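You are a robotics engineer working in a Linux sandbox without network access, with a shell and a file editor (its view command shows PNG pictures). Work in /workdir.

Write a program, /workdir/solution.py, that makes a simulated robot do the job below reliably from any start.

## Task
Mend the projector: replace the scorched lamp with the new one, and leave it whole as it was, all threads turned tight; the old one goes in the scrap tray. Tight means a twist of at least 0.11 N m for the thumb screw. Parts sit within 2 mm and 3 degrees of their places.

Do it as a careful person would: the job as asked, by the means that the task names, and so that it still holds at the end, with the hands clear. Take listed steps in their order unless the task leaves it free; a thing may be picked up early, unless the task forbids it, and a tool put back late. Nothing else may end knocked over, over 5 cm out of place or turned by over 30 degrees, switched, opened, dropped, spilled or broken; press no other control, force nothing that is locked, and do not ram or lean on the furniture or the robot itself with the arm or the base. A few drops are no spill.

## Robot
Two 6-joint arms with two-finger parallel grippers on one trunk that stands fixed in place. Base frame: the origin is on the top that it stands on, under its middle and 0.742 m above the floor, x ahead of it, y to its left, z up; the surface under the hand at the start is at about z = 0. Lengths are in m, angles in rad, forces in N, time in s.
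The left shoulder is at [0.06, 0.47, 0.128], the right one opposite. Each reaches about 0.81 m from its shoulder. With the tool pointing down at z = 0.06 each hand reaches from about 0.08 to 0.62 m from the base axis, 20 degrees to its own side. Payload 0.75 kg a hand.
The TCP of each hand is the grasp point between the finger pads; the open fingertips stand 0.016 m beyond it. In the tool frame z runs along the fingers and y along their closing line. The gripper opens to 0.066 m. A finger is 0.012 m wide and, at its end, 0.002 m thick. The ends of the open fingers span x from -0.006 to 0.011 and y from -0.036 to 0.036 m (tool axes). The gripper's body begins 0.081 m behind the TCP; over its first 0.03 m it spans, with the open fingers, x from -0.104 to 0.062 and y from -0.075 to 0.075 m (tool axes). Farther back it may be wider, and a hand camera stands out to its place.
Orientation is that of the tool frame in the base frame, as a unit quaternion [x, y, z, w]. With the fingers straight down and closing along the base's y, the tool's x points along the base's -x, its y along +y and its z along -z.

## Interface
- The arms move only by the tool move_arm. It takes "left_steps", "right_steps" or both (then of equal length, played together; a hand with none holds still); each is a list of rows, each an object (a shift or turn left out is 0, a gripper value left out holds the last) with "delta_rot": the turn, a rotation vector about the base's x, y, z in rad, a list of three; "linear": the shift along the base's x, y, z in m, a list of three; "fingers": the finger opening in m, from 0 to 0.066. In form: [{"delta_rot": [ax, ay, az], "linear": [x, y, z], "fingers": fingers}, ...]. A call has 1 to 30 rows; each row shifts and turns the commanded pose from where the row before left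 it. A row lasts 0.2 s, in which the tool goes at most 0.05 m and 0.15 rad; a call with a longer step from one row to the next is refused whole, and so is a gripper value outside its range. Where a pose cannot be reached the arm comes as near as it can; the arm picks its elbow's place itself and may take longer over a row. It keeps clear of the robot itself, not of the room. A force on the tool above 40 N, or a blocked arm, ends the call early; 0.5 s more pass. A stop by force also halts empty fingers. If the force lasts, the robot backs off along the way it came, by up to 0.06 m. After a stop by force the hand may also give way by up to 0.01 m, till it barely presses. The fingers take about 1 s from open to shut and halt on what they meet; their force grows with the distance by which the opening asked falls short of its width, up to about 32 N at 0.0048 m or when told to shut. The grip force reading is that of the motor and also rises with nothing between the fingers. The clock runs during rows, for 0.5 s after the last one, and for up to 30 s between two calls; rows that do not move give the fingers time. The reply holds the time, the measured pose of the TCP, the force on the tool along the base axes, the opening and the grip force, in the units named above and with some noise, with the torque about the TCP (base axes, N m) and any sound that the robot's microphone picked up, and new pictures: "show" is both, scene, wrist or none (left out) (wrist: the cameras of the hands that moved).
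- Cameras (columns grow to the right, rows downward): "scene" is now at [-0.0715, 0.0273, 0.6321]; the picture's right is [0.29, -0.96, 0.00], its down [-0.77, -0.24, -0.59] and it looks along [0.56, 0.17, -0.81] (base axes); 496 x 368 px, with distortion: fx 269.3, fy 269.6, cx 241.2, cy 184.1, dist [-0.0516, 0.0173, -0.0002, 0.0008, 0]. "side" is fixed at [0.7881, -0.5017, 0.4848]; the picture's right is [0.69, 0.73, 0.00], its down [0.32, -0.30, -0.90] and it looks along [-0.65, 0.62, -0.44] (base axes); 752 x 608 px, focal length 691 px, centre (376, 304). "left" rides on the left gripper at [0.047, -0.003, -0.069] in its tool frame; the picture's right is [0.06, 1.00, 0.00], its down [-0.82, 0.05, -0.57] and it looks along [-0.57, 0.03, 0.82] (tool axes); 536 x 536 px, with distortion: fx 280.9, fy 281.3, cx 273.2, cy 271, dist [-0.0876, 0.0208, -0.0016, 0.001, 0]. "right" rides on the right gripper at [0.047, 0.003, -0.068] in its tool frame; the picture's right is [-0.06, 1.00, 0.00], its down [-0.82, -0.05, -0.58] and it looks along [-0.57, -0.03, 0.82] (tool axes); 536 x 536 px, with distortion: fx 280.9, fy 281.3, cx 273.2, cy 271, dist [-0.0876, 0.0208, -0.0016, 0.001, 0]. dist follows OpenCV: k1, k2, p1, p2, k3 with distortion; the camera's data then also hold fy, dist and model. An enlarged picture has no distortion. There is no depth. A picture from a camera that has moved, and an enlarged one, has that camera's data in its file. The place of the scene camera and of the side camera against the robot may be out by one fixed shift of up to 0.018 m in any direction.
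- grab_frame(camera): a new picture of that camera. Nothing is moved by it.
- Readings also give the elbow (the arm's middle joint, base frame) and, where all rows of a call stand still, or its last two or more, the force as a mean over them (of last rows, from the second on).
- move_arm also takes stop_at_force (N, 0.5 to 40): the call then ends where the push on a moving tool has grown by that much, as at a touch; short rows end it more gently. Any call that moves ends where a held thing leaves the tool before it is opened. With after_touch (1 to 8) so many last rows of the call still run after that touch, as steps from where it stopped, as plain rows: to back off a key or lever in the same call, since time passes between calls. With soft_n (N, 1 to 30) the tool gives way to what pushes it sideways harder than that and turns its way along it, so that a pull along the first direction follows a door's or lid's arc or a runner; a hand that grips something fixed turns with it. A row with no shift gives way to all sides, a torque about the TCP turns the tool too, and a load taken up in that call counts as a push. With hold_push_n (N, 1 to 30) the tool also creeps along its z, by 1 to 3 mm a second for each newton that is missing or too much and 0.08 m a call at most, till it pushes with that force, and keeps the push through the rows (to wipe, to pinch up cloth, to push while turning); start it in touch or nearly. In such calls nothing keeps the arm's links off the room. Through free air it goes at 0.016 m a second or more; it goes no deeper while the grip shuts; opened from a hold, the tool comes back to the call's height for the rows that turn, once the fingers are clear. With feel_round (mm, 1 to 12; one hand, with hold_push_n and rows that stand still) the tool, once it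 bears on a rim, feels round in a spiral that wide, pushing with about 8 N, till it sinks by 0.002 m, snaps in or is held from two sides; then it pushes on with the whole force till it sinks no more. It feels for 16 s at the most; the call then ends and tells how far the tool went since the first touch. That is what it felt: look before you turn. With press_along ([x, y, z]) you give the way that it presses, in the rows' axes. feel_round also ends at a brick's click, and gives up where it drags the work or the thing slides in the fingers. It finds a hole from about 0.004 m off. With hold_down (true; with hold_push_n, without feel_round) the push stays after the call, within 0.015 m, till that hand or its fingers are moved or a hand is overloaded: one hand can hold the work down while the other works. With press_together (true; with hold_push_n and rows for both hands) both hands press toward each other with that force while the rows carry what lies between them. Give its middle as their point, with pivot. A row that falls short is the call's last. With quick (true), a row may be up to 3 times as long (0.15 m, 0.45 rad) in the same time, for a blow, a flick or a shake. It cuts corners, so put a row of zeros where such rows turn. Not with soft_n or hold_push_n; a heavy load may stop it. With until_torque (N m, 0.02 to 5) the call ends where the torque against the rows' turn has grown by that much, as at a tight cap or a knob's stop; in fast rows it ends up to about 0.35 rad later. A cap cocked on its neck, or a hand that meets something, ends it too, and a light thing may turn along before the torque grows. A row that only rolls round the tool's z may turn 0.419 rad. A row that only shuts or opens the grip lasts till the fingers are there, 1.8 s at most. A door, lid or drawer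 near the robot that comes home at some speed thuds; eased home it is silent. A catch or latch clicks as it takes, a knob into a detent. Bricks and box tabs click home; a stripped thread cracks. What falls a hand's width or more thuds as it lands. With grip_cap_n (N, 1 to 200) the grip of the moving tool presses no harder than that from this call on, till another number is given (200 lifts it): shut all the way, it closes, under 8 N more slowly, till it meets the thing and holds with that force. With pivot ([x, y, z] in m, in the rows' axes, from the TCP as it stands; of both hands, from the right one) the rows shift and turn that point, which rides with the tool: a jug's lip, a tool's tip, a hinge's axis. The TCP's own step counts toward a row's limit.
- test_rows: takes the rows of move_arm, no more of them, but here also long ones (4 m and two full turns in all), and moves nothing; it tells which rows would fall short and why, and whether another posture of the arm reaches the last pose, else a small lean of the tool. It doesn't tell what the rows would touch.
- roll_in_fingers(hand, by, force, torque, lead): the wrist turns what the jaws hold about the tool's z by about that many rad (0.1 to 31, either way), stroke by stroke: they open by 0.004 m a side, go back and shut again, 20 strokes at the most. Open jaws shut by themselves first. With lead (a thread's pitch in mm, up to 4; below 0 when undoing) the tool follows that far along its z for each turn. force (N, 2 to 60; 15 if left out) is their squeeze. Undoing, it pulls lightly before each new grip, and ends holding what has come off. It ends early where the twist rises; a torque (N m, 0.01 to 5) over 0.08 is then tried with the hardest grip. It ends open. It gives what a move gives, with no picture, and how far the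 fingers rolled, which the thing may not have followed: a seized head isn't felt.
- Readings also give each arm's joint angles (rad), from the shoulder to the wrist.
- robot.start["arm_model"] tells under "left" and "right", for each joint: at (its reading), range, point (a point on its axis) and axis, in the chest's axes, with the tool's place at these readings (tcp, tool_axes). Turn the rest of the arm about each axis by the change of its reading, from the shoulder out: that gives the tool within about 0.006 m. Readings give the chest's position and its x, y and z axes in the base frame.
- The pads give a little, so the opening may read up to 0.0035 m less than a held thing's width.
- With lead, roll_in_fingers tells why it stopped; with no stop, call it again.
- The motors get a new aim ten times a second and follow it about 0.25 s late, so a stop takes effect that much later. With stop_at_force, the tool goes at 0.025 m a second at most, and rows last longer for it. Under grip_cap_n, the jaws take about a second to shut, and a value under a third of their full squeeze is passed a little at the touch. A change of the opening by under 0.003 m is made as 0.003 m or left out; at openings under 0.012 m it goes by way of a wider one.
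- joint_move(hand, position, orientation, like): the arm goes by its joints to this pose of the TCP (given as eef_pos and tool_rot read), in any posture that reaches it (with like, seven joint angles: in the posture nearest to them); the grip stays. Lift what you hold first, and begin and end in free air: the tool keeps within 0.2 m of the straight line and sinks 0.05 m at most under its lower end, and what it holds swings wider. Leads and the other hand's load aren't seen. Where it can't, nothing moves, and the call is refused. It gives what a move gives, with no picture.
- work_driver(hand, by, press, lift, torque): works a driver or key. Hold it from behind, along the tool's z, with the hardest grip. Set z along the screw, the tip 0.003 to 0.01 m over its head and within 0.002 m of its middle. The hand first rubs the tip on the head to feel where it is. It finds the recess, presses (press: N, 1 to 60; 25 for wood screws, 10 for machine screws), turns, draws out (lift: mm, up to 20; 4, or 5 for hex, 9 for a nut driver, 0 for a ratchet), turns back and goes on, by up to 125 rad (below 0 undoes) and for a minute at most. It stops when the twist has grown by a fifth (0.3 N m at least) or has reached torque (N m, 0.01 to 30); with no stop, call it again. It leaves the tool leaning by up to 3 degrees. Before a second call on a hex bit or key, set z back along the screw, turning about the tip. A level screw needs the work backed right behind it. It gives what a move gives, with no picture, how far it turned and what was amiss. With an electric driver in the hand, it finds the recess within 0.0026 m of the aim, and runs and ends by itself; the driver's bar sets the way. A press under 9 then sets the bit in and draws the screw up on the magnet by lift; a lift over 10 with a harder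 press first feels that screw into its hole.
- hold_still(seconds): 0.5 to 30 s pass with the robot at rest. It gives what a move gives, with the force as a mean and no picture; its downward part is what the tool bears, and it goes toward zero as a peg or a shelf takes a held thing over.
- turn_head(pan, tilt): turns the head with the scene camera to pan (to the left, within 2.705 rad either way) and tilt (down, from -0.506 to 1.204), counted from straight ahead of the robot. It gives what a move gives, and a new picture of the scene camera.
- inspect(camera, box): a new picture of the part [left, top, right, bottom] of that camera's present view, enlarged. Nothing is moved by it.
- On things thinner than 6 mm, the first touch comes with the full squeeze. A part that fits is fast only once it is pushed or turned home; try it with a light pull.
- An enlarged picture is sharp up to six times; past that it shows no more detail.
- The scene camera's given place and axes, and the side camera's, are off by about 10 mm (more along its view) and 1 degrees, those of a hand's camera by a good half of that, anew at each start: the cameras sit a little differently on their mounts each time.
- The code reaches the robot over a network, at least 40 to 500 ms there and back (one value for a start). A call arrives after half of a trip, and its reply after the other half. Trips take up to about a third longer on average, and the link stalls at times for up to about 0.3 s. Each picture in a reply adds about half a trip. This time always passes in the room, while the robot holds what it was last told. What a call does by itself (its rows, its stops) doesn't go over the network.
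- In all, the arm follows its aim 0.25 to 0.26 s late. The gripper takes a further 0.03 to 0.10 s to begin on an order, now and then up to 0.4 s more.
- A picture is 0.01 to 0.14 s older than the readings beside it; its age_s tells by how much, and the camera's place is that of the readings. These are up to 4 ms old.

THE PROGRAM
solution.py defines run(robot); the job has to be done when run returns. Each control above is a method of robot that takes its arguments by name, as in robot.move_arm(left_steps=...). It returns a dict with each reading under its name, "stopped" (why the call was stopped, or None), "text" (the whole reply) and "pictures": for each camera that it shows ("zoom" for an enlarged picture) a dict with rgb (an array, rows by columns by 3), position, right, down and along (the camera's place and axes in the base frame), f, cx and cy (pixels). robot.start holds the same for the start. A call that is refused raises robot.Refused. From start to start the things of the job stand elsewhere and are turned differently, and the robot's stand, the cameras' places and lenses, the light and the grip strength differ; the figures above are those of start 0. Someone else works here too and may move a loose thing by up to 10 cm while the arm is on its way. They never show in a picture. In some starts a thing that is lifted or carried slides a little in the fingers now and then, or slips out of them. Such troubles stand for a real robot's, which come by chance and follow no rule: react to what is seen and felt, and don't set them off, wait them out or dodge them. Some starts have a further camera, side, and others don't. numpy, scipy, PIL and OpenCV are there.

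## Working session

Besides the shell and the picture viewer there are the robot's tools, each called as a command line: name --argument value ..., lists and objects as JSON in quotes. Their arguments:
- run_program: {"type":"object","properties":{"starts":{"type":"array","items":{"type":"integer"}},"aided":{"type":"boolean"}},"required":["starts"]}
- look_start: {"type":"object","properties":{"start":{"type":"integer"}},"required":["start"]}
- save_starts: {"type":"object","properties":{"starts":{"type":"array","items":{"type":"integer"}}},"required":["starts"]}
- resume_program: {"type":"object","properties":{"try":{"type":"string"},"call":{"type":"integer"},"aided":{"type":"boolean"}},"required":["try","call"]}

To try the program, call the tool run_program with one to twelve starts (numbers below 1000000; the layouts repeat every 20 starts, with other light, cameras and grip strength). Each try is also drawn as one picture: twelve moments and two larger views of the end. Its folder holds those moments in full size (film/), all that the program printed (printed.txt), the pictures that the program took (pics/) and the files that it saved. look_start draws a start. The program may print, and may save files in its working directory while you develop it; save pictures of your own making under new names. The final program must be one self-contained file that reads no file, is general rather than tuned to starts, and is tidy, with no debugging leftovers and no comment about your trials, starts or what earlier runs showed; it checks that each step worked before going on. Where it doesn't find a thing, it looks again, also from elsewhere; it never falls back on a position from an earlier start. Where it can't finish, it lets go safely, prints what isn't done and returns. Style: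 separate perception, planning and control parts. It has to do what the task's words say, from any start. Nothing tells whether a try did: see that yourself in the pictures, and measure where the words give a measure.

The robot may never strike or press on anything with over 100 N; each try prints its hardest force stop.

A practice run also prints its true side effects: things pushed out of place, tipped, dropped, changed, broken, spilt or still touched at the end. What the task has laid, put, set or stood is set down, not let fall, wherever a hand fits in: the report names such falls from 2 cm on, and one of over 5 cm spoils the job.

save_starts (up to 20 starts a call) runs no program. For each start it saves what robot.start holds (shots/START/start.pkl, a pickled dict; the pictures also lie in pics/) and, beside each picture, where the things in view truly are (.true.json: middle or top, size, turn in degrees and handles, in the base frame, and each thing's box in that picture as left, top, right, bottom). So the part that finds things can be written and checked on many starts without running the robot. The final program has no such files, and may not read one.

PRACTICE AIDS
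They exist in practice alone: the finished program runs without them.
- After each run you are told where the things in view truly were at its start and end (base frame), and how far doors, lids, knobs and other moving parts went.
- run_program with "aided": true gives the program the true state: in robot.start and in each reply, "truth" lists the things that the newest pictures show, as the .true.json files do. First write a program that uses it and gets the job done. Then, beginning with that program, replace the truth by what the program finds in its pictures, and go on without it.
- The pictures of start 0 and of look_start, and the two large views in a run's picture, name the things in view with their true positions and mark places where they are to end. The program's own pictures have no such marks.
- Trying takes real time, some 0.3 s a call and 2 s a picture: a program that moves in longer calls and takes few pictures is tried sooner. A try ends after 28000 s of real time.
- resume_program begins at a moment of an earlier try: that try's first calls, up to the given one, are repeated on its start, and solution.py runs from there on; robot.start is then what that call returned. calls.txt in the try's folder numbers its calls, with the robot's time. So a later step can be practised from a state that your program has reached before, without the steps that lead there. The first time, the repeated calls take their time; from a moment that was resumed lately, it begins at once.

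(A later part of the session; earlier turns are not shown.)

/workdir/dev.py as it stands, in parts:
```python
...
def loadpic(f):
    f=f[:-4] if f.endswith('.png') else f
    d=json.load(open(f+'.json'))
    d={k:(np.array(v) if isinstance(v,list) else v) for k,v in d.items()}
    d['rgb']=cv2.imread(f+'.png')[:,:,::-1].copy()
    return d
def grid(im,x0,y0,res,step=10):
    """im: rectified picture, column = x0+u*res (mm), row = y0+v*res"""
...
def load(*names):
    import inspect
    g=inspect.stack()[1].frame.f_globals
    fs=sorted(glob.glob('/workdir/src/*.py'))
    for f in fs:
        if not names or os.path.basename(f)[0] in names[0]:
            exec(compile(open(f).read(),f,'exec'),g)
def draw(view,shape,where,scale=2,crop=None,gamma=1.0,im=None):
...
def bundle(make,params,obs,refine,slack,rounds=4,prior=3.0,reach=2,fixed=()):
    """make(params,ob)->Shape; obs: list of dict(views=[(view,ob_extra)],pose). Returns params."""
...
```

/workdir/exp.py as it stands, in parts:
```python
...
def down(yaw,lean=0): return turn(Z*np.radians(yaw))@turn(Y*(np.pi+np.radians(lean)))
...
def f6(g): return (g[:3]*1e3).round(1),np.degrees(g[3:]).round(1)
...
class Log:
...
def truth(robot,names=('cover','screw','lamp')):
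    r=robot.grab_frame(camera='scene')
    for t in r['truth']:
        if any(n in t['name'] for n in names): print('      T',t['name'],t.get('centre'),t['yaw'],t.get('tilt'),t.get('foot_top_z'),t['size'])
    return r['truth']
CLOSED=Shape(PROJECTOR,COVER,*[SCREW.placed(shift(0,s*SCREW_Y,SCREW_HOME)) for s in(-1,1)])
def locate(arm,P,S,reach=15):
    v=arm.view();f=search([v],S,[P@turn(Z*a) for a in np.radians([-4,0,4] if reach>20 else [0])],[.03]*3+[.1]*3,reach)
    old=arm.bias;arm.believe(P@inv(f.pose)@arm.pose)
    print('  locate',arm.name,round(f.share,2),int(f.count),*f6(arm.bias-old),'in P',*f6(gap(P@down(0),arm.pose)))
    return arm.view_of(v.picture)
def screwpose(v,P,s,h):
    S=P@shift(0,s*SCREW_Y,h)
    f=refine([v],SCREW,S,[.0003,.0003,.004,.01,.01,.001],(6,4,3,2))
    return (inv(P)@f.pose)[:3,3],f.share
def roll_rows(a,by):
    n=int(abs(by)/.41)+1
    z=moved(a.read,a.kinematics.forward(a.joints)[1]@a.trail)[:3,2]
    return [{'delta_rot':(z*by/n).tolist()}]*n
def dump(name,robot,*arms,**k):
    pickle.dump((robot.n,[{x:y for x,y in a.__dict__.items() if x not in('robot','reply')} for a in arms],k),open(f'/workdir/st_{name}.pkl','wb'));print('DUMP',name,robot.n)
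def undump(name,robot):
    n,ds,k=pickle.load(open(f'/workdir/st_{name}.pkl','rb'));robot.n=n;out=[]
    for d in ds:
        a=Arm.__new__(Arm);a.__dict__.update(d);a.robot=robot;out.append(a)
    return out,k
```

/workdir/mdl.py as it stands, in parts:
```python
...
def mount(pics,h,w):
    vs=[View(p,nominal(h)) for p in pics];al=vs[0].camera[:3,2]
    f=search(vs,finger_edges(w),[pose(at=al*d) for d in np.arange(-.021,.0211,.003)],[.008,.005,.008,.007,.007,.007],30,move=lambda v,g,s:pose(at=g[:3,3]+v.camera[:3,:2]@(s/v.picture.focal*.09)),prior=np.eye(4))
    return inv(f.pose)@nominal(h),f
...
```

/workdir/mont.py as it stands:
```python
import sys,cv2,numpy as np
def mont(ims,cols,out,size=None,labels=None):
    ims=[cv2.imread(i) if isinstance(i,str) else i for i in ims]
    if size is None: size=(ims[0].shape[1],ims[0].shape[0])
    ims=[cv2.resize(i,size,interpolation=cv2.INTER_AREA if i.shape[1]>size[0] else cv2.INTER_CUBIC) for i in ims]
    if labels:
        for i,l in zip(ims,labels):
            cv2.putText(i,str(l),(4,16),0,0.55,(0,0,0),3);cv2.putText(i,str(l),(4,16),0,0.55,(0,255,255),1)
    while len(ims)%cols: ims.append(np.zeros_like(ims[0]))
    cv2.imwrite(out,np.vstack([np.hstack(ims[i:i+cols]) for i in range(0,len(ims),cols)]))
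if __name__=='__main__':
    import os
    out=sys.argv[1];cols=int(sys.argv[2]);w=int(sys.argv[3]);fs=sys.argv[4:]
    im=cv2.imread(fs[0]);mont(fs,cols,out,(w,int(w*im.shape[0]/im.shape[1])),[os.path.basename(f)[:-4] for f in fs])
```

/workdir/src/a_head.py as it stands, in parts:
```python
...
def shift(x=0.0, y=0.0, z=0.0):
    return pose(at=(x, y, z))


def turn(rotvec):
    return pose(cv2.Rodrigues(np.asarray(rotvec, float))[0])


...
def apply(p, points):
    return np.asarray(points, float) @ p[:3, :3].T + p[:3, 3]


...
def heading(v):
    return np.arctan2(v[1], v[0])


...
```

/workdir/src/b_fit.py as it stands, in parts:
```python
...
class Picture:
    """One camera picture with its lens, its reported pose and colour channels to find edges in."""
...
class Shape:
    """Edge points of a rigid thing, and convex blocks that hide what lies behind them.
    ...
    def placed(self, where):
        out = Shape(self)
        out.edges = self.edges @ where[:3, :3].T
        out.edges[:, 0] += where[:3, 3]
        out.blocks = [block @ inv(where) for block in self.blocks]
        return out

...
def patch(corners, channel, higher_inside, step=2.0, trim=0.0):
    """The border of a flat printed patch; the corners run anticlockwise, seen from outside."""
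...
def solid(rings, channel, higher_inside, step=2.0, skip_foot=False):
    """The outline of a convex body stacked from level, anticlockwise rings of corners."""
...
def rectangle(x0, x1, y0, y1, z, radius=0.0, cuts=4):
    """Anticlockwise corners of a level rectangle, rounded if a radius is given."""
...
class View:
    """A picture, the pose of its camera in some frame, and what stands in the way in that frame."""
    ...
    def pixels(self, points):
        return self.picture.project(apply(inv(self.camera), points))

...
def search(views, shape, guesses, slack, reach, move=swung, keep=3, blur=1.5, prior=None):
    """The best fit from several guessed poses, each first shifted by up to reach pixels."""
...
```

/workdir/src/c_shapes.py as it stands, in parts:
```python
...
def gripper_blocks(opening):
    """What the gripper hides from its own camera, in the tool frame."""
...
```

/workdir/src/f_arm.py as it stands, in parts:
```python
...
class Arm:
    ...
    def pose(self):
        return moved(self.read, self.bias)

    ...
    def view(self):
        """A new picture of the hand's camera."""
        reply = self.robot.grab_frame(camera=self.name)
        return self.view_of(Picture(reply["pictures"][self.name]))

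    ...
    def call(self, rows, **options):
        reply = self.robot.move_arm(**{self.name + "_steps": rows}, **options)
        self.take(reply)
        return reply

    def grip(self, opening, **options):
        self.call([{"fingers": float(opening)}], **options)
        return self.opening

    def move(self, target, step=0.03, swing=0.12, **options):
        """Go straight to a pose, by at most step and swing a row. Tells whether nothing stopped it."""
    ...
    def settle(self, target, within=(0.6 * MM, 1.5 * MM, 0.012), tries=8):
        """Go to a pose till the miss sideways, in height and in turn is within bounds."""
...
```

View /workdir/start0/pics/000_side.png

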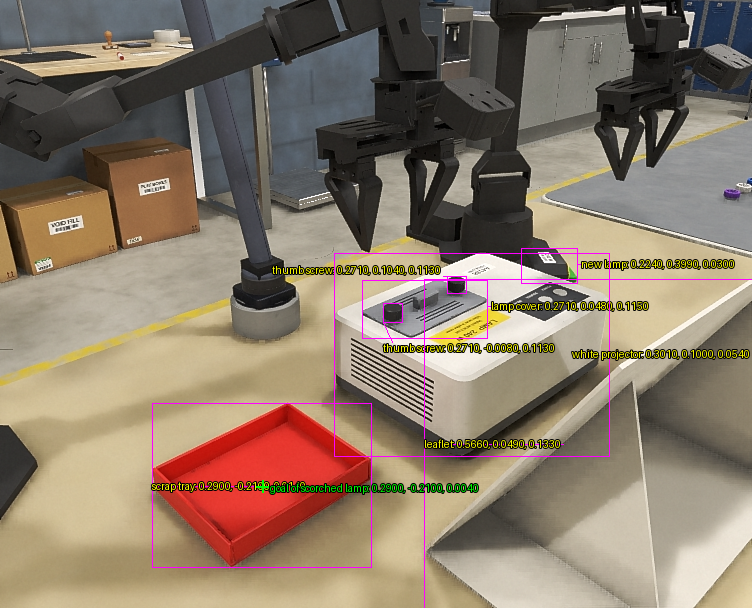

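```bash
cd /workdir && ls v; python3 - <<'E'
import json,glob
for k in range(20):
    out={}
    for f in glob.glob(f'shots/{k}/pics/*.true.json'):
        d=json.load(open(f))
        d=d if isinstance(d,list) else d.get('things',d)
        for t in d: out[t['name']]=t
    if k==0:
        for n,t in out.items(): print(n,t)
    print(k,[(n,out[n].get('centre'),out[n]['yaw']) for n in out if 'lamp' in n and 'old' not in n and 'scorch' not in n])
E
```

```text
a.png
b.png
c.png
lamp cover {'name': 'lamp cover', 'centre': [0.271, 0.048, 0.115], 'size': [0.138, 0.084, 0.023], 'yaw': -90.0, 'tilt': 0, 'foot_top_z': [0.104, 0.127]}
new lamp {'name': 'new lamp', 'centre': [0.224, 0.399, 0.03], 'size': [0.078, 0.06, 0.077], 'yaw': 139.0, 'tilt': 90, 'foot_top_z': [0.0, 0.06]}
thumb screw {'name': 'thumb screw', 'centre': [0.271, -0.008, 0.113], 'size': [0.021, 0.021, 0.031], 'yaw': -90.0, 'tilt': 0, 'foot_top_z': [0.097, 0.128]}
scrap tray {'name': 'scrap tray', 'centre': [0.29, -0.21, 0.014], 'size': [0.17, 0.14, 0.028], 'yaw': -90.0, 'tilt': 0, 'foot_top_z': [0.0, 0.028]}
white projector {'name': 'white projector', 'centre': [0.301, 0.1, 0.054], 'size': [0.29, 0.219, 0.108], 'yaw': -90.0, 'tilt': 0, 'foot_top_z': [0.0, 0.108], 'box': [-7, -13, 201, 177]}
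leaflet {'name': 'leaflet', 'centre': [0.566, 0.049, 0.133], 'size': [0.42, 0.193, 0.265], 'yaw': -92.0, 'tilt': 0, 'foot_top_z': [0.0, 0.265], 'box': [-8, 196, 234, 519]}
0 [('lamp cover', [0.271, 0.048, 0.115], -90.0), ('new lamp', [0.224, 0.399, 0.03], 139.0)]
1 [('lamp cover', [0.171, -0.002, 0.115], -90.0), ('new lamp', [0.2, 0.376, 0.03], -75.0)]
2 [('lamp cover', [0.221, 0.048, 0.115], -90.0), ('new lamp', [0.289, 0.446, 0.03], 122.0)]
3 [('lamp cover', [0.221, -0.002, 0.115], -90.0), ('new lamp', [0.271, 0.329, 0.03], 171.0)]
4 [('lamp cover', [0.271, -0.052, 0.115], -90.0), ('new lamp', [0.211, 0.266, 0.03], 37.0)]
5 [('lamp cover', [0.221, -0.052, 0.115], -90.0), ('new lamp', [0.351, 0.255, 0.03], 22.0)]
6 [('lamp cover', [0.221, -0.002, 0.115], -90.0), ('new lamp', [0.338, 0.341, 0.03], -2.0)]
7 [('lamp cover', [0.271, 0.048, 0.115], -90.0), ('new lamp', [0.325, 0.35, 0.03], -116.0)]
8 [('lamp cover', [0.271, 0.098, 0.115], -90.0), ('new lamp', [0.231, 0.494, 0.03], 162.0)]
9 [('lamp cover', [0.271, -0.002, 0.115], -90.0), ('new lamp', [0.366, 0.276, 0.03], -154.0)]
10 [('lamp cover', [0.271, -0.052, 0.115], -90.0), ('new lamp', [0.158, 0.276, 0.03], -52.0)]
11 [('lamp cover', [0.221, -0.002, 0.115], -90.0), ('new lamp', [0.167, 0.278, 0.03], 90.0)]
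12 [('lamp cover', [0.271, 0.048, 0.115], -90.0), ('new lamp', [0.22, 0.362, 0.03], 70.0)]
13 [('lamp cover', [0.221, -0.052, 0.115], -90.0), ('new lamp', [0.08, 0.242, 0.03], -12.0)]
14 [('lamp cover', [0.271, -0.002, 0.115], -90.0), ('new lamp', [0.249, 0.395, 0.03], 32.0)]
15 [('lamp cover', [0.221, 0.048, 0.115], -90.0), ('new lamp', [0.241, 0.336, 0.03], -115.0)]
16 [('lamp cover', [0.171, -0.002, 0.115], -90.0), ('new lamp', [0.238, 0.329, 0.03], 46.0)]
17 [('lamp cover', [0.221, -0.002, 0.115], -90.0), ('new lamp', [0.302, 0.304, 0.03], 26.0)]
18 [('lamp cover', [0.171, 0.048, 0.115], -90.0), ('new lamp', [-0.017, 0.273, 0.03], -76.0)]
19 [('lamp cover', [0.271, -0.052, 0.115], -90.0), ('new lamp', [0.082, 0.208, 0.03], -18.0)]
```

```bash
cd /workdir && cat > solution.py <<'E'
import sys,time
sys.path.insert(0,'/workdir')
from exp import *
def run(robot):
    robot=Log(robot);t0=time.time()
    L,R=Arm(robot,'left'),Arm(robot,'right')
    for a in(L,R): a.mount,f=mdl.mount([Picture(robot.start['pictures'][a.name])],a.name,.066)
    T={t['name']:t for t in robot.start['truth']}
    c=T['lamp cover']['centre'];P=shift(c[0],c[1],TOP)
    l=T['new lamp']['centre']
    views=[]
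    for yaw,lean,z in[(-130,0,.12),(-60,0,.11),(0,0,.11),(60,0,.11),(100,0,.12),(100,25,.12)]:
        try:
            L.move(shift(l[0],l[1],z)@down(yaw,lean)@shift(x=-.0));v=L.view();views.append((v.picture.rgb.astype('u1'),v.camera,L.pose))
        except Trouble as e: print(e)
    pickle.dump([(c,p) for _,c,p in views],open('lampviews.pkl','wb'))
    L.move(shift(.3,.36,.25)@down(0))
    PC=Shape(PROJECTOR,COVER)
    for a in(R,L):
        S=P@shift(0,a.side*SCREW_Y,0)
        a.move(S@shift(z=.08)@down(-a.side*60));a.grip(.034);locate(a,P,CLOSED if a is R else PC,40)
        a.settle(S@shift(z=.045)@down(-a.side*60));locate(a,P,PC)
        sg=-a.side
        q6=2.85*sg
        a.call(roll_rows(a,(2.85-sg*a.joints[5])));print(a.joints)
        yaw=np.degrees(heading(a.pose[:3,1]))-90
        h=SCREW_HOME
        locate(a,P,PC)
        for k in range(12):
            a.settle(S@shift(z=h+.002)@down(yaw),(.001,.0015,.02))
            a.call([{'fingers':0.0}]+roll_rows(a,-5.7),grip_cap_n=20);tq=a.reply[a.name+'_torque'];w=a.opening;g=gap(S@down(yaw),a.pose)
            a.call([{'fingers':0.034}]+roll_rows(a,5.7))
            v=locate(a,P,PC);p,sh=screwpose(v,P,a.side,h);rise=p[2]-h;h=p[2]
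            print(k,a.reply['t'],round(time.time()-t0),w,tq,f6(g)[0],(p*1e3).round(2),round(sh,2))
            if rise<.0003 and h>.024: break
        truth(robot,['screw'])
        a.move(S@shift(z=.08)@down(yaw));a.move(S@shift(z=.08)@down(-a.side*60))
        a.move(shift(.3,a.side*.3,.25)@down(0))
    dump('loose',robot,L,R,P=P)
E
sed -i "s/    print('  locate'/    if not QUIET[0] or f.share<.7: print('  locate'/; s/^CLOSED=/QUIET=[1]\nCLOSED=/" exp.py
```

```text
(no output)
```

run_program --starts '[3]' --aided true

```text
start 3: the program ran to its end; ended at 251 s after 131 calls; force stops 0; side effects: none; picture: runs/007_start3/film.png
truly, at the start (base frame, m): lamp cover middle [0.221, -0.002, 0.115], turned -90.0 degrees; new lamp middle [0.271, 0.329, 0.03], turned 171.0 degrees; thumb screw middle [0.221, 0.054, 0.113], turned -90.0 degrees; thumb screw middle [0.221, -0.058, 0.113], turned -90.0 degrees; scrap tray top [0.24, -0.26, 0.004], turned -90.0 degrees; white projector middle [0.251, 0.05, 0.054], turned -90.0 degrees; scrap tray middle [0.24, -0.26, 0.014], turned -90.0 degrees; leaflet middle [0.513, 0.073, 0.133], turned -93.0 degrees
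truly, at the end (base frame, m): lamp cover middle [0.219, -0.002, 0.115], turned -90.0 degrees; new lamp middle [0.271, 0.329, 0.03], turned 171.0 degrees; thumb screw middle [0.22, 0.053, 0.117], turned 3.0 degrees; thumb screw middle [0.22, -0.058, 0.117], turned -37.0 degrees; scrap tray top [0.24, -0.26, 0.004], turned -90.0 degrees; scrap tray middle [0.24, -0.26, 0.014], turned -90.0 degrees; white projector middle [0.25, 0.049, 0.054], turned -90.0 degrees; leaflet middle [0.513, 0.073, 0.133], turned -93.0 degrees; coiled network cable middle [0.61, -0.47, 0.01], turned -50.0 degrees
[ 1.227  0.335  1.381 -0.059  1.473  2.855]
0 46.7 28 0.0205 [-0.25, -0.09, -0.06] [-1.   0.7 24.7] [  0.03 -56.02  21.59] 0.91
1 55.1 35 0.0205 [-0.16, 0.03, -0.04] [ 0.1  1.1 24.1] [ -0.   -56.06  22.32] 0.89
2 70.0 47 0.0205 [-0.2, -0.05, -0.05] [-0.6 -0.7 23.5] [  0.   -56.07  22.87] 0.9
3 84.5 59 0.0205 [-0.26, -0.05, -0.02] [ 0.1  0.4 27.3] [ -0.01 -56.07  23.53] 0.94
4 96.1 68 0.0205 [-0.29, 0.1, -0.05] [ 0.   0.1 26.1] [  0.04 -56.08  24.37] 0.87
5 107.5 78 0.0205 [-0.26, 0.01, -0.04] [-0.3  0.3 26.2] [ -0.04 -56.07  25.08] 0.97
6 119.6 87 0.0205 [-0.29, -0.01, 0.0] [ 1.   1.9 27.1] [ -0.03 -56.    25.63] 0.97
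7 130.2 95 0.0205 [-0.33, -0.04, 0.01] [-0.   1.  28.5] [ -0.01 -56.05  25.64] 0.97
      T thumb screw [0.221, 0.053, 0.113] -90.0 0 [0.097, 0.128] [0.021, 0.021, 0.031]
      T thumb screw [0.22, -0.059, 0.117] -37.0 0 [0.102, 0.133] [0.021, 0.021, 0.031]
[ 1.206  0.358  1.319  0.     1.508 -2.843]
0 160.4 114 0.0205 [0.21, 0.2, 0.0] [ 0.1 -0.3 23. ] [ 0.04 56.05 21.63] 0.88
1 169.6 122 0.0205 [0.09, 0.19, 0.01] [ 0.1 -0.4 26. ] [ 0.03 56.05 22.36] 0.94
2 180.1 131 0.0205 [0.13, 0.24, 0.03] [ 0.1 -0.6 25.6] [ 0.01 56.03 23.06] 0.94
3 191.3 140 0.0205 [0.09, 0.18, 0.0] [ 0.5 -0.3 25.3] [ 0.04 56.04 23.87] 0.88
4 202.7 152 0.0205 [0.14, 0.11, -0.07] [ 0.2 -0.3 25.8] [ 0.64 56.57 24.28] 0.75
5 215.2 165 0.0207 [0.14, 0.11, -0.03] [ 0.7  1.3 25.8] [ 0.48 56.27 24.84] 0.97
6 227.7 177 0.0205 [0.15, 0.06, -0.03] [ 0.9  0.2 26.2] [ 0.49 56.21 25.14] 0.88
7 240.2 188 0.0202 [0.15, 0.14, -0.01] [ 0.8  1.  26.6] [ 0.44 56.16 25.15] 0.88
      T thumb screw [0.22, 0.053, 0.117] 3.0 0 [0.102, 0.133] [0.021, 0.021, 0.031]
      T thumb screw [0.22, -0.058, 0.117] -37.0 0 [0.102, 0.133] [0.021, 0.021, 0.031]
DUMP loose 131
```

```bash
cd /workdir && ls runs/007_start3/pics | head -20; python3 mont.py v/a.png 3 536 $(ls runs/007_start3/pics/*left.png | sed -n 2,7p)
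```

```text
000_left.json
000_left.png
000_right.json
000_right.png
000_scene.json
000_scene.png
000_side.json
000_side.png
003_left.json
003_left.png
005_left.json
005_left.png
008_left.json
008_left.png
010_left.json
010_left.png
013_left.json
013_left.png
015_left.json
015_left.png
```

View /workdir/v/a.png

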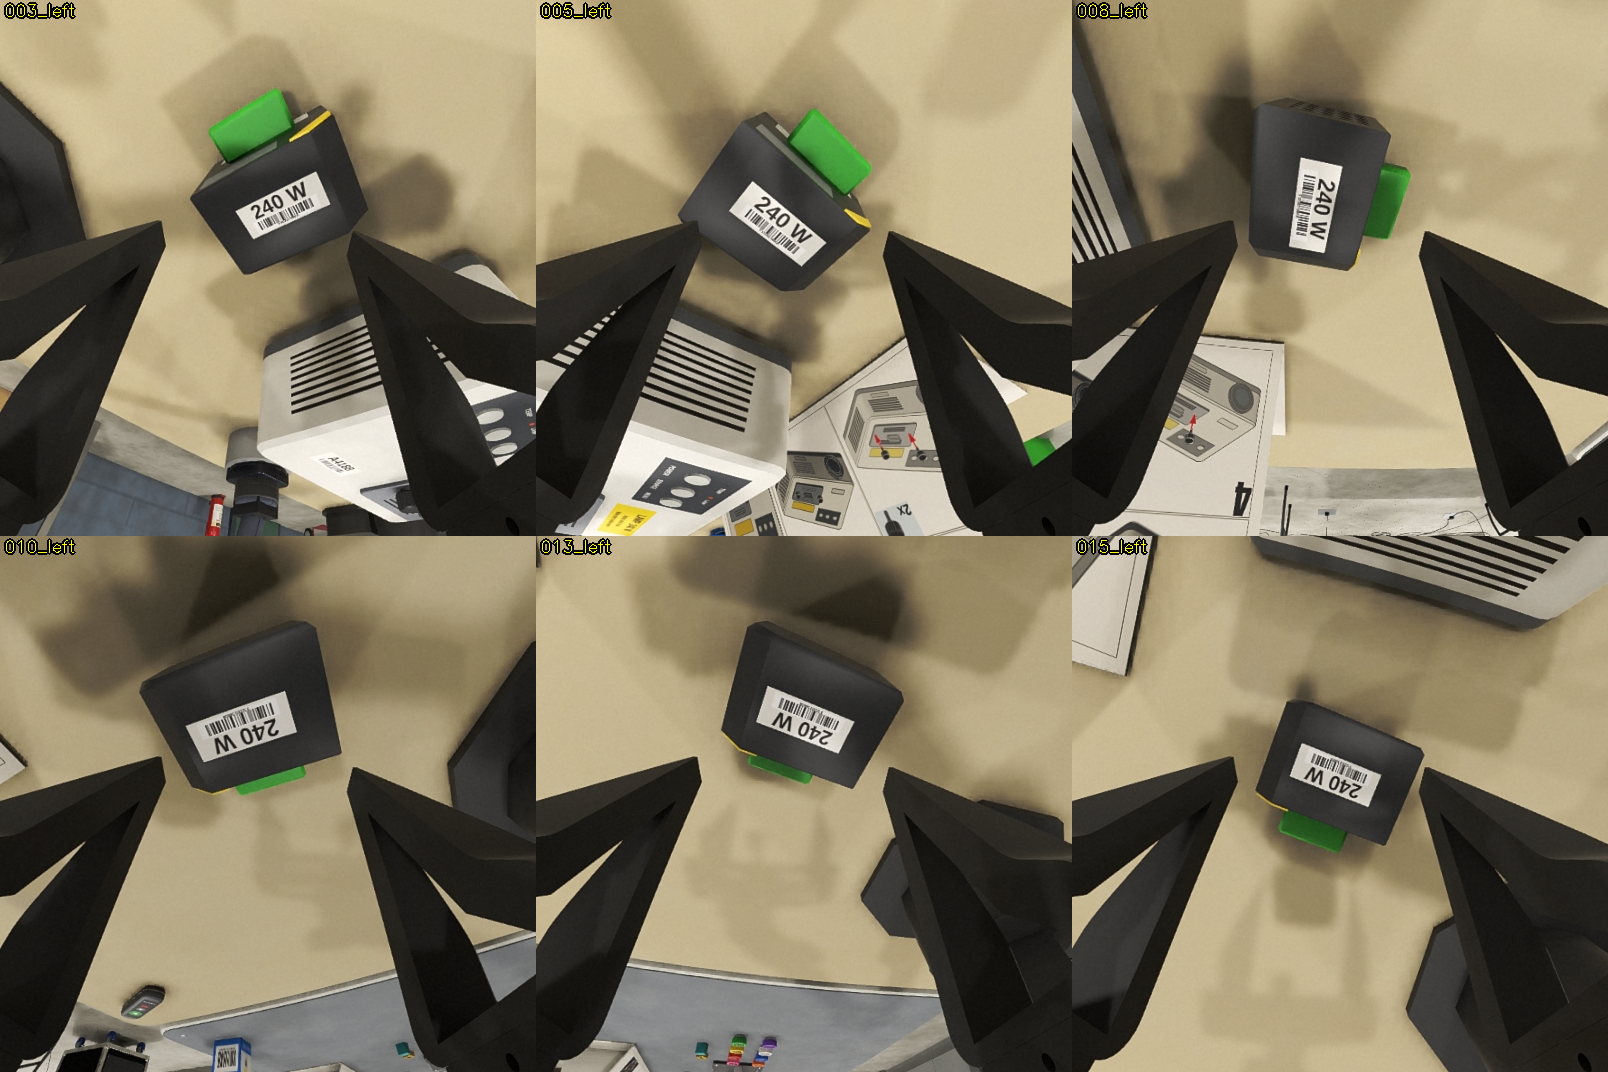

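```bash
cd /workdir && cat > solution.py <<'E'
import sys,time
sys.path.insert(0,'/workdir')
from exp import *
def run(robot):
    robot=Log(robot);QUIET[0]=0
    (L,R),k=undump('loose',robot);P=k['P']
    a=L
    a.move(P@shift(z=.09)@down(-90));a.grip(.03);v=locate(a,P,PROJECTOR,40)
    a.settle(P@shift(z=.05)@down(-90));v=locate(a,P,PROJECTOR)
    f=search([v],COVER,[P],[.003,.003,.001,.003,.003,.05],8);C=f.pose;print('cover',f.share,f6(gap(P,C)))
    a.settle(C@shift(y=-.0025,z=.022)@down(-90));v=locate(a,P,PROJECTOR)
    a.grip(0,grip_cap_n=30);print(a.opening,a.force,f6(gap(C@down(-90),a.pose)));v=locate(a,P,PROJECTOR)
    for z in (.005,.01,.02,.04):
        a.move(C@shift(y=-.0025,z=.022+z)@down(-90),step=.005);v=locate(a,P,PROJECTOR);print(a.opening,a.force);truth(robot)
    robot.inspect(camera='side',box=[300,150,600,400])
    # park on the table
    Q=shift(.36,.25,0)
    a.move(P@shift(z=.09)@down(-90))
    G=shift(.13,.27,0)
    a.move(G@shift(z=.2)@down(-90));a.view()
    a.move(G@shift(z=.05)@down(-90));a.view();truth(robot)
    for z in (.035,.03,.025,.021):
        a.move(G@shift(z=z)@down(-90),step=.004);a.view();print(a.force,a.pose[:3,3]);truth(robot)
    a.grip(.03);a.view();truth(robot)
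    a.move(G@shift(z=.07)@down(-90));a.view()
    a.move(G@shift(z=.22)@down(-90))
    for yaw in (-90,-30):
        a.move(P@shift(z=.08)@down(yaw));locate(a,P,PROJECTOR,30)
    truth(robot)
    a.move(shift(.3,.36,.25)@down(0))
    a=R
    for yaw in (30,90):
        a.move(P@shift(z=.08)@down(yaw));locate(a,P,PROJECTOR,30)
    dump('open',robot,L,R,P=P,G=G)
E
```

```text
(no output)
```

resume_program --try "007_start3" --call 131 --aided true

```text
start 3: the program ran to its end; ended at 310 s after 61 calls; force stops 0; side effects: none; picture: runs/008_start3/film.png
truly, at the start (base frame, m): lamp cover middle [0.221, -0.002, 0.115], turned -90.0 degrees; new lamp middle [0.271, 0.329, 0.03], turned 171.0 degrees; thumb screw middle [0.221, 0.054, 0.113], turned -90.0 degrees; thumb screw middle [0.221, -0.058, 0.113], turned -90.0 degrees; scrap tray top [0.24, -0.26, 0.004], turned -90.0 degrees; white projector middle [0.251, 0.05, 0.054], turned -90.0 degrees; scrap tray middle [0.24, -0.26, 0.014], turned -90.0 degrees; leaflet middle [0.513, 0.073, 0.133], turned -93.0 degrees
truly, at the end (base frame, m): lamp cover middle [0.131, 0.271, 0.012], turned -89.0 degrees; new lamp middle [0.271, 0.329, 0.03], turned 171.0 degrees; thumb screw middle [0.13, 0.332, 0.014], turned 2.0 degrees; thumb screw middle [0.134, 0.22, 0.014], turned -30.0 degrees; scorched lamp middle [0.22, -0.002, 0.065], turned -90.0 degrees; scrap tray top [0.24, -0.26, 0.004], turned -90.0 degrees; white projector middle [0.25, 0.049, 0.054], turned -90.0 degrees; leaflet middle [0.513, 0.073, 0.133], turned -93.0 degrees; scrap tray middle [0.24, -0.26, 0.014], turned -90.0 degrees
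1, 0.329, 0.03] 171.0 90 [0.0, 0.06] [0.078, 0.06, 0.077]
      T thumb screw [0.131, 0.327, 0.016] 4.0 1 [0.0, 0.031] [0.021, 0.021, 0.031]
      T thumb screw [0.132, 0.215, 0.016] -37.0 1 [0.0, 0.031] [0.021, 0.021, 0.031]
      T scorched lamp [0.22, -0.002, 0.065] -90.0 0 [0.026, 0.103] [0.078, 0.06, 0.077]
[ 0.3 -0.6  2.9] [0.1304 0.2704 0.0254]
      T lamp cover [0.131, 0.273, 0.013] -90.0 1 [0.001, 0.026] [0.138, 0.084, 0.023]
      T new lamp [0.271, 0.329, 0.03] 171.0 90 [0.0, 0.06] [0.078, 0.06, 0.077]
      T thumb screw [0.13, 0.332, 0.014] 1.0 30 [-0.005, 0.033] [0.021, 0.021, 0.031]
      T thumb screw [0.132, 0.22, 0.014] -31.0 30 [-0.006, 0.035] [0.021, 0.021, 0.031]
      T scorched lamp [0.22, -0.002, 0.065] -90.0 0 [0.026, 0.103] [0.078, 0.06, 0.077]
[-0.6  1.  20.6] [0.1304 0.2688 0.0235]
      T lamp cover [0.131, 0.271, 0.012] -89.0 0 [0.0, 0.023] [0.138, 0.084, 0.023]
      T new lamp [0.271, 0.329, 0.03] 171.0 90 [0.0, 0.06] [0.078, 0.06, 0.077]
      T thumb screw [0.13, 0.332, 0.014] 2.0 31 [-0.005, 0.033] [0.021, 0.021, 0.031]
      T thumb screw [0.134, 0.22, 0.014] -30.0 32 [-0.006, 0.034] [0.021, 0.021, 0.031]
      T scorched lamp [0.22, -0.002, 0.065] -90.0 0 [0.026, 0.103] [0.078, 0.06, 0.077]
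      T lamp cover [0.131, 0.271, 0.012] -89.0 0 [0.0, 0.023] [0.138, 0.084, 0.023]
      T new lamp [0.271, 0.329, 0.03] 171.0 90 [0.0, 0.06] [0.078, 0.06, 0.077]
      T thumb screw [0.13, 0.332, 0.014] 2.0 31 [-0.005, 0.033] [0.021, 0.021, 0.031]
      T thumb screw [0.134, 0.22, 0.014] -30.0 32 [-0.006, 0.034] [0.021, 0.021, 0.031]
      T scorched lamp [0.22, -0.002, 0.065] -90.0 0 [0.026, 0.103] [0.078, 0.06, 0.077]
  locate left 0.99 188 [0.8 0.8 1.1] [-0.3  0.5  0. ] in P [ 1.  -1.5 73.4] [ -0.4   0.7 -89.9]
  locate left 0.87 248 [ 0.3 -0.4 -0.6] [-0.1 -0.2 -0.1] in P [ 0.3 -0.4 79.6] [  1.1  -0.8 -30.6]
      T lamp cover [0.131, 0.271, 0.012] -89.0 0 [0.0, 0.023] [0.138, 0.084, 0.023]
      T new lamp [0.271, 0.329, 0.03] 171.0 90 [0.0, 0.06] [0.078, 0.06, 0.077]
      T thumb screw [0.13, 0.332, 0.014] 2.0 31 [-0.005, 0.033] [0.021, 0.021, 0.031]
      T thumb screw [0.134, 0.22, 0.014] -30.0 32 [-0.006, 0.034] [0.021, 0.021, 0.031]
      T scorched lamp [0.22, -0.002, 0.065] -90.0 0 [0.026, 0.103] [0.078, 0.06, 0.077]
  locate right 0.92 228 [-0.4  0.2 -1.6] [-0.3 -1.   1.1] in P [-0.8 -1.1 71.5] [-1.3 -0.6 31.1]
  locate right 0.93 185 [-0.5 -1.1  1.3] [0.7 0.2 0. ] in P [ 0.8 -1.7 80.5] [ 1.3  1.  89.9]
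DUMP open 192
```

```bash
cd /workdir && head -c 2500 runs/008_start3/printed.txt | grep -v "new lamp\|scorch"; ls runs/008_start3/pics | grep -v scene | grep png | tr '\n' ' '; P=runs/008_start3/pics; python3 mont.py v/a.png 3 536 $(ls $P/*left.png | sed -n '5p;9p;15p') $(ls $P/*left.png | tail -2) $(ls $P/*right.png | tail -1)
```

```text
  locate left 0.95 200 [-1.7  0.6 -0. ] [-0.6 -1.1 -0.3] in P [-2.5  0.9 84.9] [  0.3   0.4 -90.7]
  locate left 0.93 146 [ 0.9 -0.4  0.1] [0.1 0.4 0.2] in P [ 0.7 -0.7 49.1] [ -0.1   0.5 -90. ]
cover 0.9260261880158919 (array([-0.8,  0.6, -0.3]), array([-0.1,  0.1,  0. ]))
  locate left 0.94 100 [ 0.8 -0.1 -0. ] [ 0.1  0.5 -0.1] in P [-0.1 -1.4 21.8] [ -0.4   0.1 -89.7]
0.011 [ 3.4 -9.1 -0.2] (array([ 0.5, -2.2, 22.1]), array([-0.1,  0.4,  0.1]))
  locate left 0.94 103 [ 0.  -0.1 -0.2] [ 0.3 -0.2  0.2] in P [-0.3 -1.6 21.6] [ -0.2   0.3 -89.6]
  locate left 0.93 108 [0.  0.2 0. ] [ 0.   0.  -0.1] in P [-0.8 -0.7 24.2] [  0.1   0.5 -89.9]
0.011 [ 1.3 -1.7 -5.4]
      T lamp cover [0.219, -0.001, 0.118] -90.0 0 [0.106, 0.13] [0.138, 0.084, 0.023]
      T thumb screw [0.22, 0.054, 0.118] 2.0 4 [0.101, 0.134] [0.021, 0.021, 0.031]
      T thumb screw [0.22, -0.058, 0.118] -37.0 5 [0.101, 0.135] [0.021, 0.021, 0.031]
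  locate left 0.91 122 [-0.3 -0.2 -0.1] [-0.1 -0.1  0. ] in P [-1.  -2.6 32.6] [ -0.    0.1 -90.3]
0.011 [ 0.2 -1.3 -4.8]
      T lamp cover [0.219, -0.003, 0.126] -91.0 0 [0.114, 0.138] [0.138, 0.084, 0.023]
      T thumb screw [0.22, 0.052, 0.124] 3.0 0 [0.108, 0.139] [0.021, 0.021, 0.031]
      T thumb screw [0.219, -0.06, 0.124] -38.0 0 [0.108, 0.139] [0.021, 0.021, 0.031]
  locate left 0.89 136 [ 0.1  0.  -0. ] [0.2 0.  0.1] in P [-1.  -2.6 41.2] [  0.1  -0.1 -89.9]
0.011 [ 0.5 -1.7 -4.5]
      T lamp cover [0.219, -0.003, 0.135] -90.0 0 [0.123, 0.147] [0.138, 0.084, 0.023]
      T thumb screw [0.22, 0.052, 0.132] 3.0 0 [0.117, 0.148] [0.021, 0.021, 0.031]
      T thumb screw [0.22, -0.06, 0.133] -37.0 0 [0.117, 0.148] [0.021, 0.021, 0.031]
  locate left 0.7 128 [-2.2 -0.1 -0.7] [-0.2 -1.1 -0.1] in P [-1.9 -1.3 61. ] [  0.6  -1.1 -89.9]
0.011 [ 0.4 -2.  -4.6]
      T lamp cover [0.22, -0.002, 0.155] -90.0 0 [0.143, 0.167] [0.138, 0.084, 0.023]
      T thumb screw [0.221, 0.054, 0.152] 3.0 0 [0.136, 0.168] [0.021, 0.021, 0.031]
      T thumb screw [0.221, -0.058, 0.153] -37.0 0 [0.137, 0.168] [0.021, 0.021, 0.031]
      T lamp cover [0.13, 0.2
166_left.png 174_left.png 176_left.png 178_left.png 180_left.png 183_left.png 186_left.png 189_left.png 191_zoom.png 194_left.png 196_left.png 199_left.png 202_left.png 205_left.png 208_left.png 211_left.png 214_left.png 217_left.png 219_left.png 223_right.png 225_right.png 
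```

View /workdir/v/a.png

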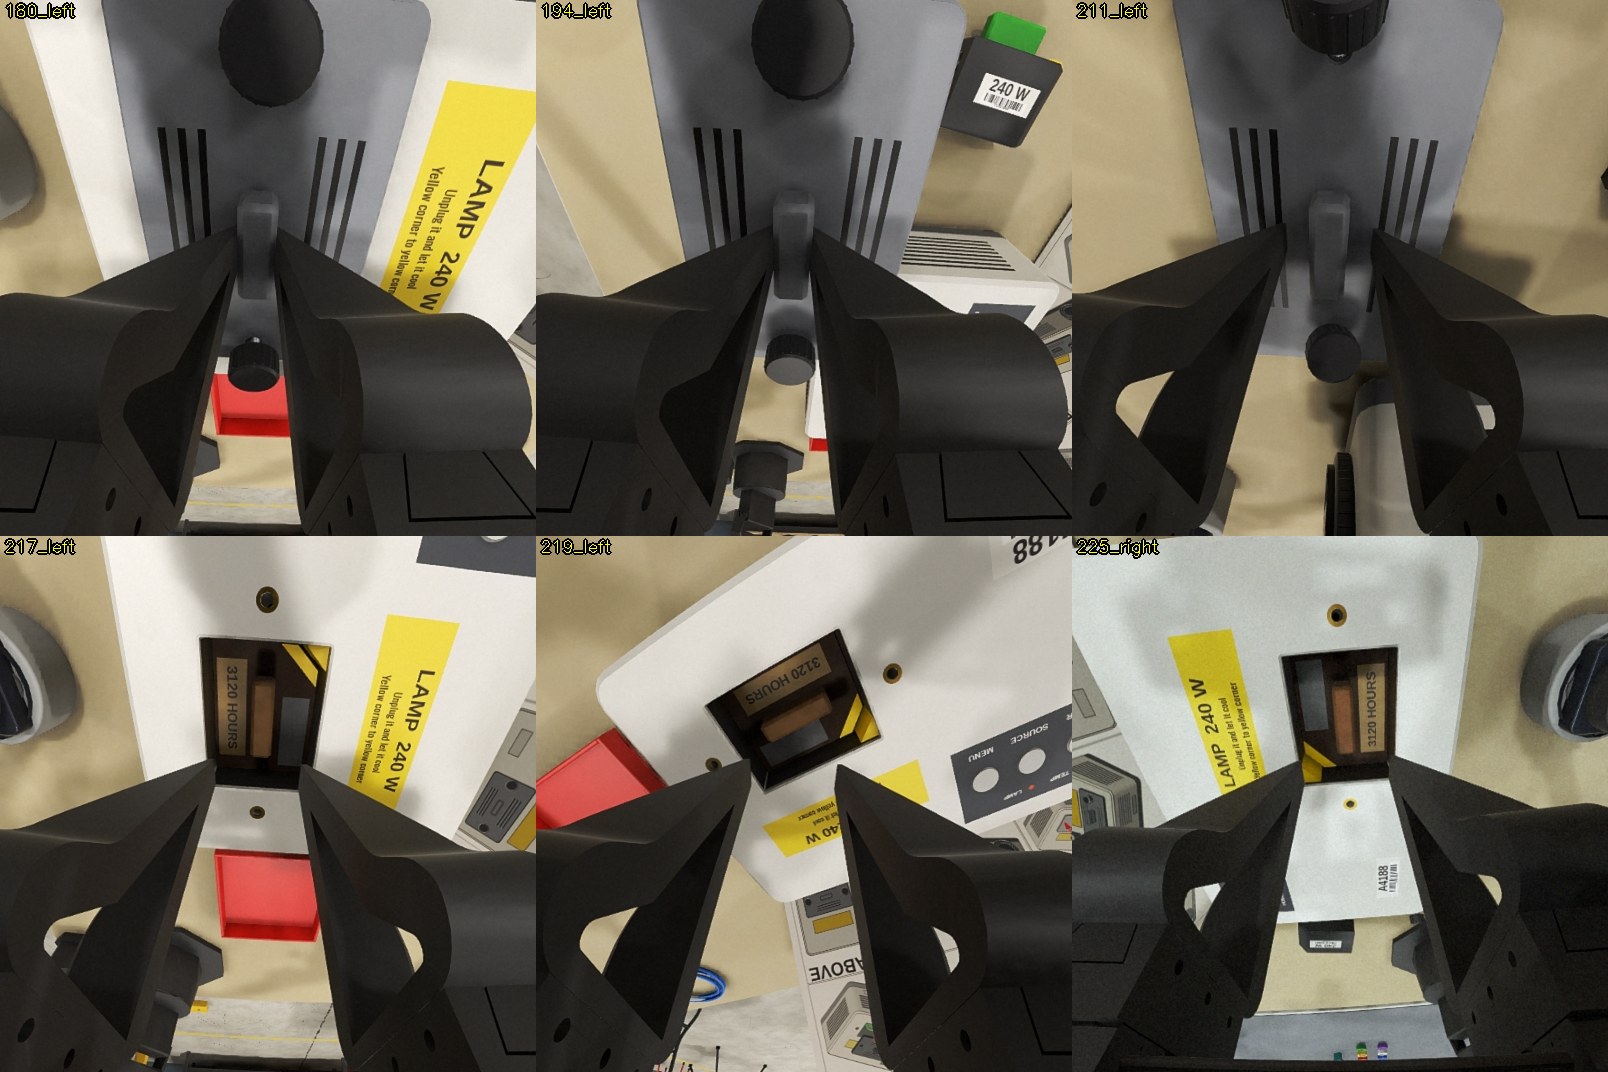

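```bash
cd /workdir
cat > ana2.py <<'E'
from exp import *
import sys
ims=[]
(L,R),k=undump('open',type('r',(),{})())
P=k['P']
for f,a,yaw,z in[('217_left',L,-90,.0734),('219_left',L,-30,.08),('223_right',R,31,.0715),('225_right',R,90,.08)]:
    pic=Picture(loadpic('runs/008_start3/pics/'+f));T=shift(z=z)@down(yaw)
    v=View(pic,T@a.mount,gripper_blocks(.03).placed(T))
    fit=search([v],PROJECTOR,[np.eye(4)],[.03]*3+[.1]*3,20);print(fit.share)
    v=View(pic,inv(fit.pose)@v.camera)
    res=.2;xs=np.arange(-50,50,res);ys=np.arange(-70,70,res)
    g=np.stack(np.meshgrid(xs,ys),-1);px=v.pixels(np.dstack([g,0*g[...,0]])*1e-3).astype('f')
    im=cv2.remap(pic.rgb[:,:,::-1],px[...,0],px[...,1],cv2.INTER_CUBIC).clip(0,255)
    ims.append(grid((255*(im/255)**.6).astype('u1'),-50,-70,res))
cv2.imwrite('v/a.png',np.hstack([ims[0],ims[1],ims[3]]))
E
python3 ana2.py
```

```text
0.9894736842105263
0.8697183098591549
0.9070494991253357
0.9274371745019478
```

View /workdir/v/a.png

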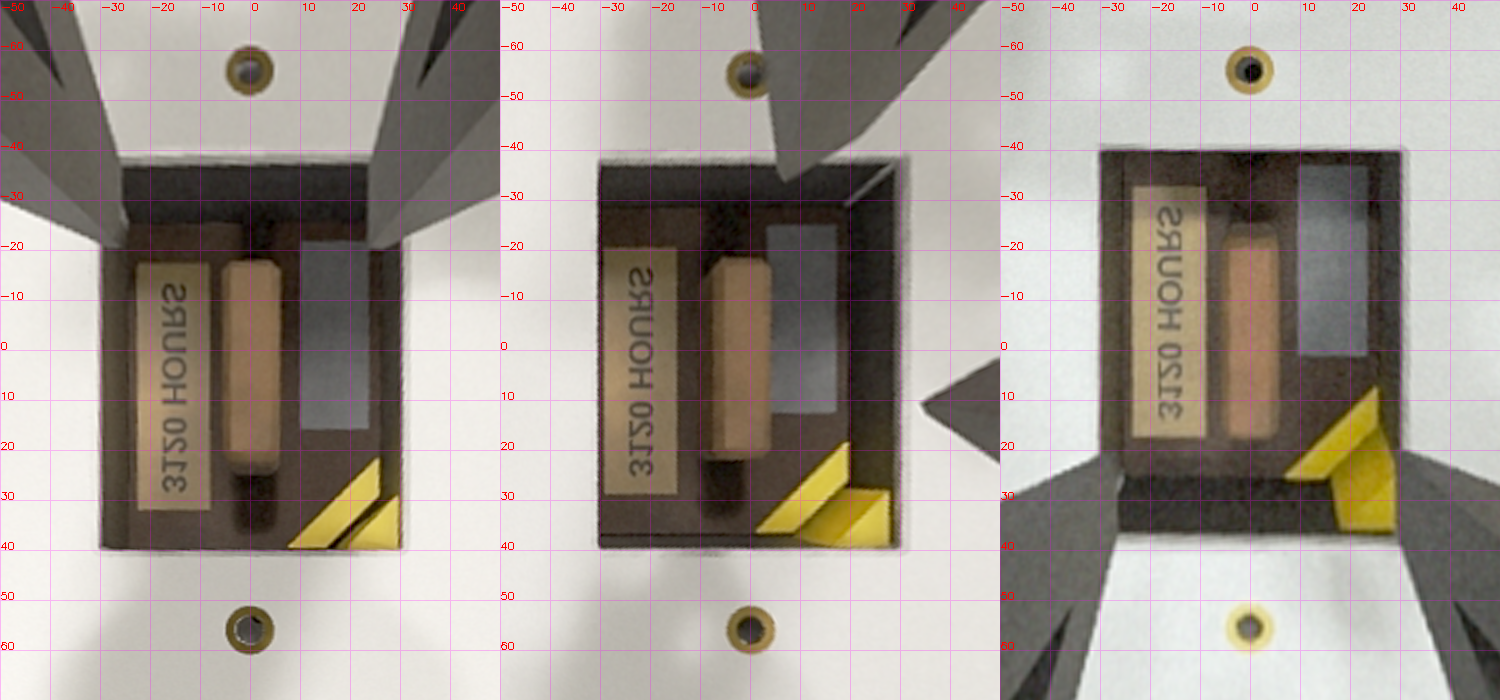

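```bash
cd /workdir && cat > fitlamp.py <<'E'
from exp import *
def body_ring(q,z,inset=0):
    x0,x1,y,c,r=q['x0']+inset,q['x1']-inset,q['y']-inset,q['c'],q['r']
    return np.array([(x1,y-c,z),(x1-c,y,z),(x0+r,y,z),(x0,y-r,z),(x0,-y+r,z),(x0+r,-y,z),(x1-r,-y,z),(x1,-y+r,z)])
def tab(q,ch=GREEN):
    b=q['tb']
    return solid([rectangle(-q['tx'],q['tx'],-q['ty'],q['ty'],0,b,1),rectangle(-q['tx'],q['tx'],-q['ty'],q['ty'],q['tz']-b,b,1),rectangle(b-q['tx'],q['tx']-b,b-q['ty'],q['ty']-b,q['tz'],b*.4,1)],ch,True,1.5,skip_foot=True)
def lamp(q,_=None):
    x=q['x1']
    return Shape(solid([body_ring(q,q['z0'],q['i']),body_ring(q,q['z1']),body_ring(q,0)],LIGHT,False),tab(q),
      patch([(x,q['ly0'],q['lz0']),(x,q['ly1'],q['lz0']),(x,q['ly1'],q['lz1']),(x,q['ly0'],q['lz1'])],STARK,True,1.5,.5))
q=dict(x0=-29,x1=29,y=39,c=14,r=1.5,z0=-57,z1=-53,i=1.5,tx=6,ty=21,tz=20,tb=1.5,ly0=-25,ly1=18,lz0=-37,lz1=-17)
if __name__=='__main__':
    cams=pickle.load(open('runs/007_start3/lampviews.pkl','rb'))
    fs=sorted(glob.glob('runs/007_start3/pics/*left.png'))[1:7]
    h=np.radians(81);u=np.array([np.cos(h),np.sin(h),0])
    W=pose(np.c_[Z,np.cross(u,Z),u],np.array([.271,.329,.03])+u*.0185)
    obs=[];S=lamp(q)
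    for f,(c,T) in zip(fs,cams):
        v=View(Picture(loadpic(f)),c,gripper_blocks(.066).placed(T))
        fit=search([v],S,[W@turn(X*a) for a in(-.05,0,.05)],[.01]*3+[.05]*3,30);print(fit.share,f6(gap(W,fit.pose)))
        obs.append(dict(pose=fit.pose,views=[(v,0)]))
    for reach in(5,4,3,2):
        q=bundle(lamp,q,obs,refine,[.01]*3+[.05]*3,3,3,reach,fixed=('y','x0'))
        S=lamp(q)
    ims=[]
    for o in obs:
        v=o['views'][0][0];c=v.pixels(apply(o['pose'],[0,0,-.02])).astype(int);print(f6(gap(W,o['pose'])))
        x0,y0=max(c[0]-120,0),max(c[1]-120,0)
        ims.append(draw(v,S,o['pose'],2.2,(x0,y0,x0+240,y0+240),.6)[:527,:527])
    cv2.imwrite('v/a.png',np.vstack([np.hstack(ims[:3]),np.hstack(ims[3:])]))
E
python3 fitlamp.py
```

```text
0.5022809275033606 (array([ 2. , -1.7, -0.8]), array([-1.2,  0.3,  0.8]))
0.5073776239851463 (array([ 2.2, -1.3,  2.9]), array([ 0.8, -3.2,  0.8]))
0.46302730295842964 (array([ 2.7, -1.7,  3.2]), array([0.9, 2.1, 0.4]))
0.6468702125483361 (array([ 1.7, -0.5, -0.4]), array([-0.1, -2.1,  0.2]))
0.6381191922595206 (array([ 2.1, -0.4, -0.8]), array([0.2, 1. , 0.9]))
0.6040245251826547 (array([ 0.9,  1.7, -0.3]), array([2.4, 3. , 1. ]))
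rms 0.34 x1=28.33(0.29) c=13.28(0.11) r=-0.12(0.09) z0=-55.57(0.08) z1=-52.66(0.12) i=2.51(0.09) tx=3.92(0.28) ty=20.76(0.04) tz=21.43(0.04) tb=1.79(0.08) ly0=-22.18(1.50) ly1=21.82(0.06) lz0=-34.68(0.06) lz1=-16.56(0.05)
rms 0.27 x1=28.42(0.31) c=13.47(0.12) r=-0.19(0.08) z0=-55.68(0.08) z1=-52.83(0.10) i=2.75(0.10) tx=3.89(0.30) ty=20.79(0.04) tz=21.42(0.04) tb=1.80(0.08) ly0=-22.18(1.50) ly1=21.76(0.06) lz0=-34.70(0.06) lz1=-16.59(0.05)
rms 0.238 x1=28.25(0.32) c=13.48(0.12) r=-0.29(0.10) z0=-55.66(0.08) z1=-52.79(0.11) i=2.81(0.11) tx=3.75(0.31) ty=20.79(0.04) tz=21.42(0.04) tb=1.82(0.08) ly0=-22.18(1.50) ly1=21.74(0.06) lz0=-34.67(0.07) lz1=-16.56(0.06)
rms 0.187 x1=28.00(0.35) c=13.49(0.14) r=-0.67(0.09) z0=-55.54(0.09) z1=-52.63(0.12) i=2.95(0.12) tx=3.54(0.34) ty=20.77(0.04) tz=21.47(0.05) tb=1.85(0.09) ly0=-22.18(1.50) ly1=21.76(0.06) lz0=-34.56(0.12) lz1=-16.47(0.12)
(array([ 1.9, -2.3,  3.7]), array([ 0. , -0.6,  0.2]))
(array([ 1.8, -2.5,  3.7]), array([ 0.4, -1.3,  0.7]))
(array([ 1.7, -2.2,  3.8]), array([-0.4, -1.2,  0.3]))
(array([ 1.7, -2.2,  3.2]), array([-0.1, -0.7,  0.6]))
(array([ 1.6, -2.2,  3.7]), array([-0.2, -0.3,  0.4]))
(array([0.2, 0.1, 3.7]), array([ 0. , -0.2,  0.4]))
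```

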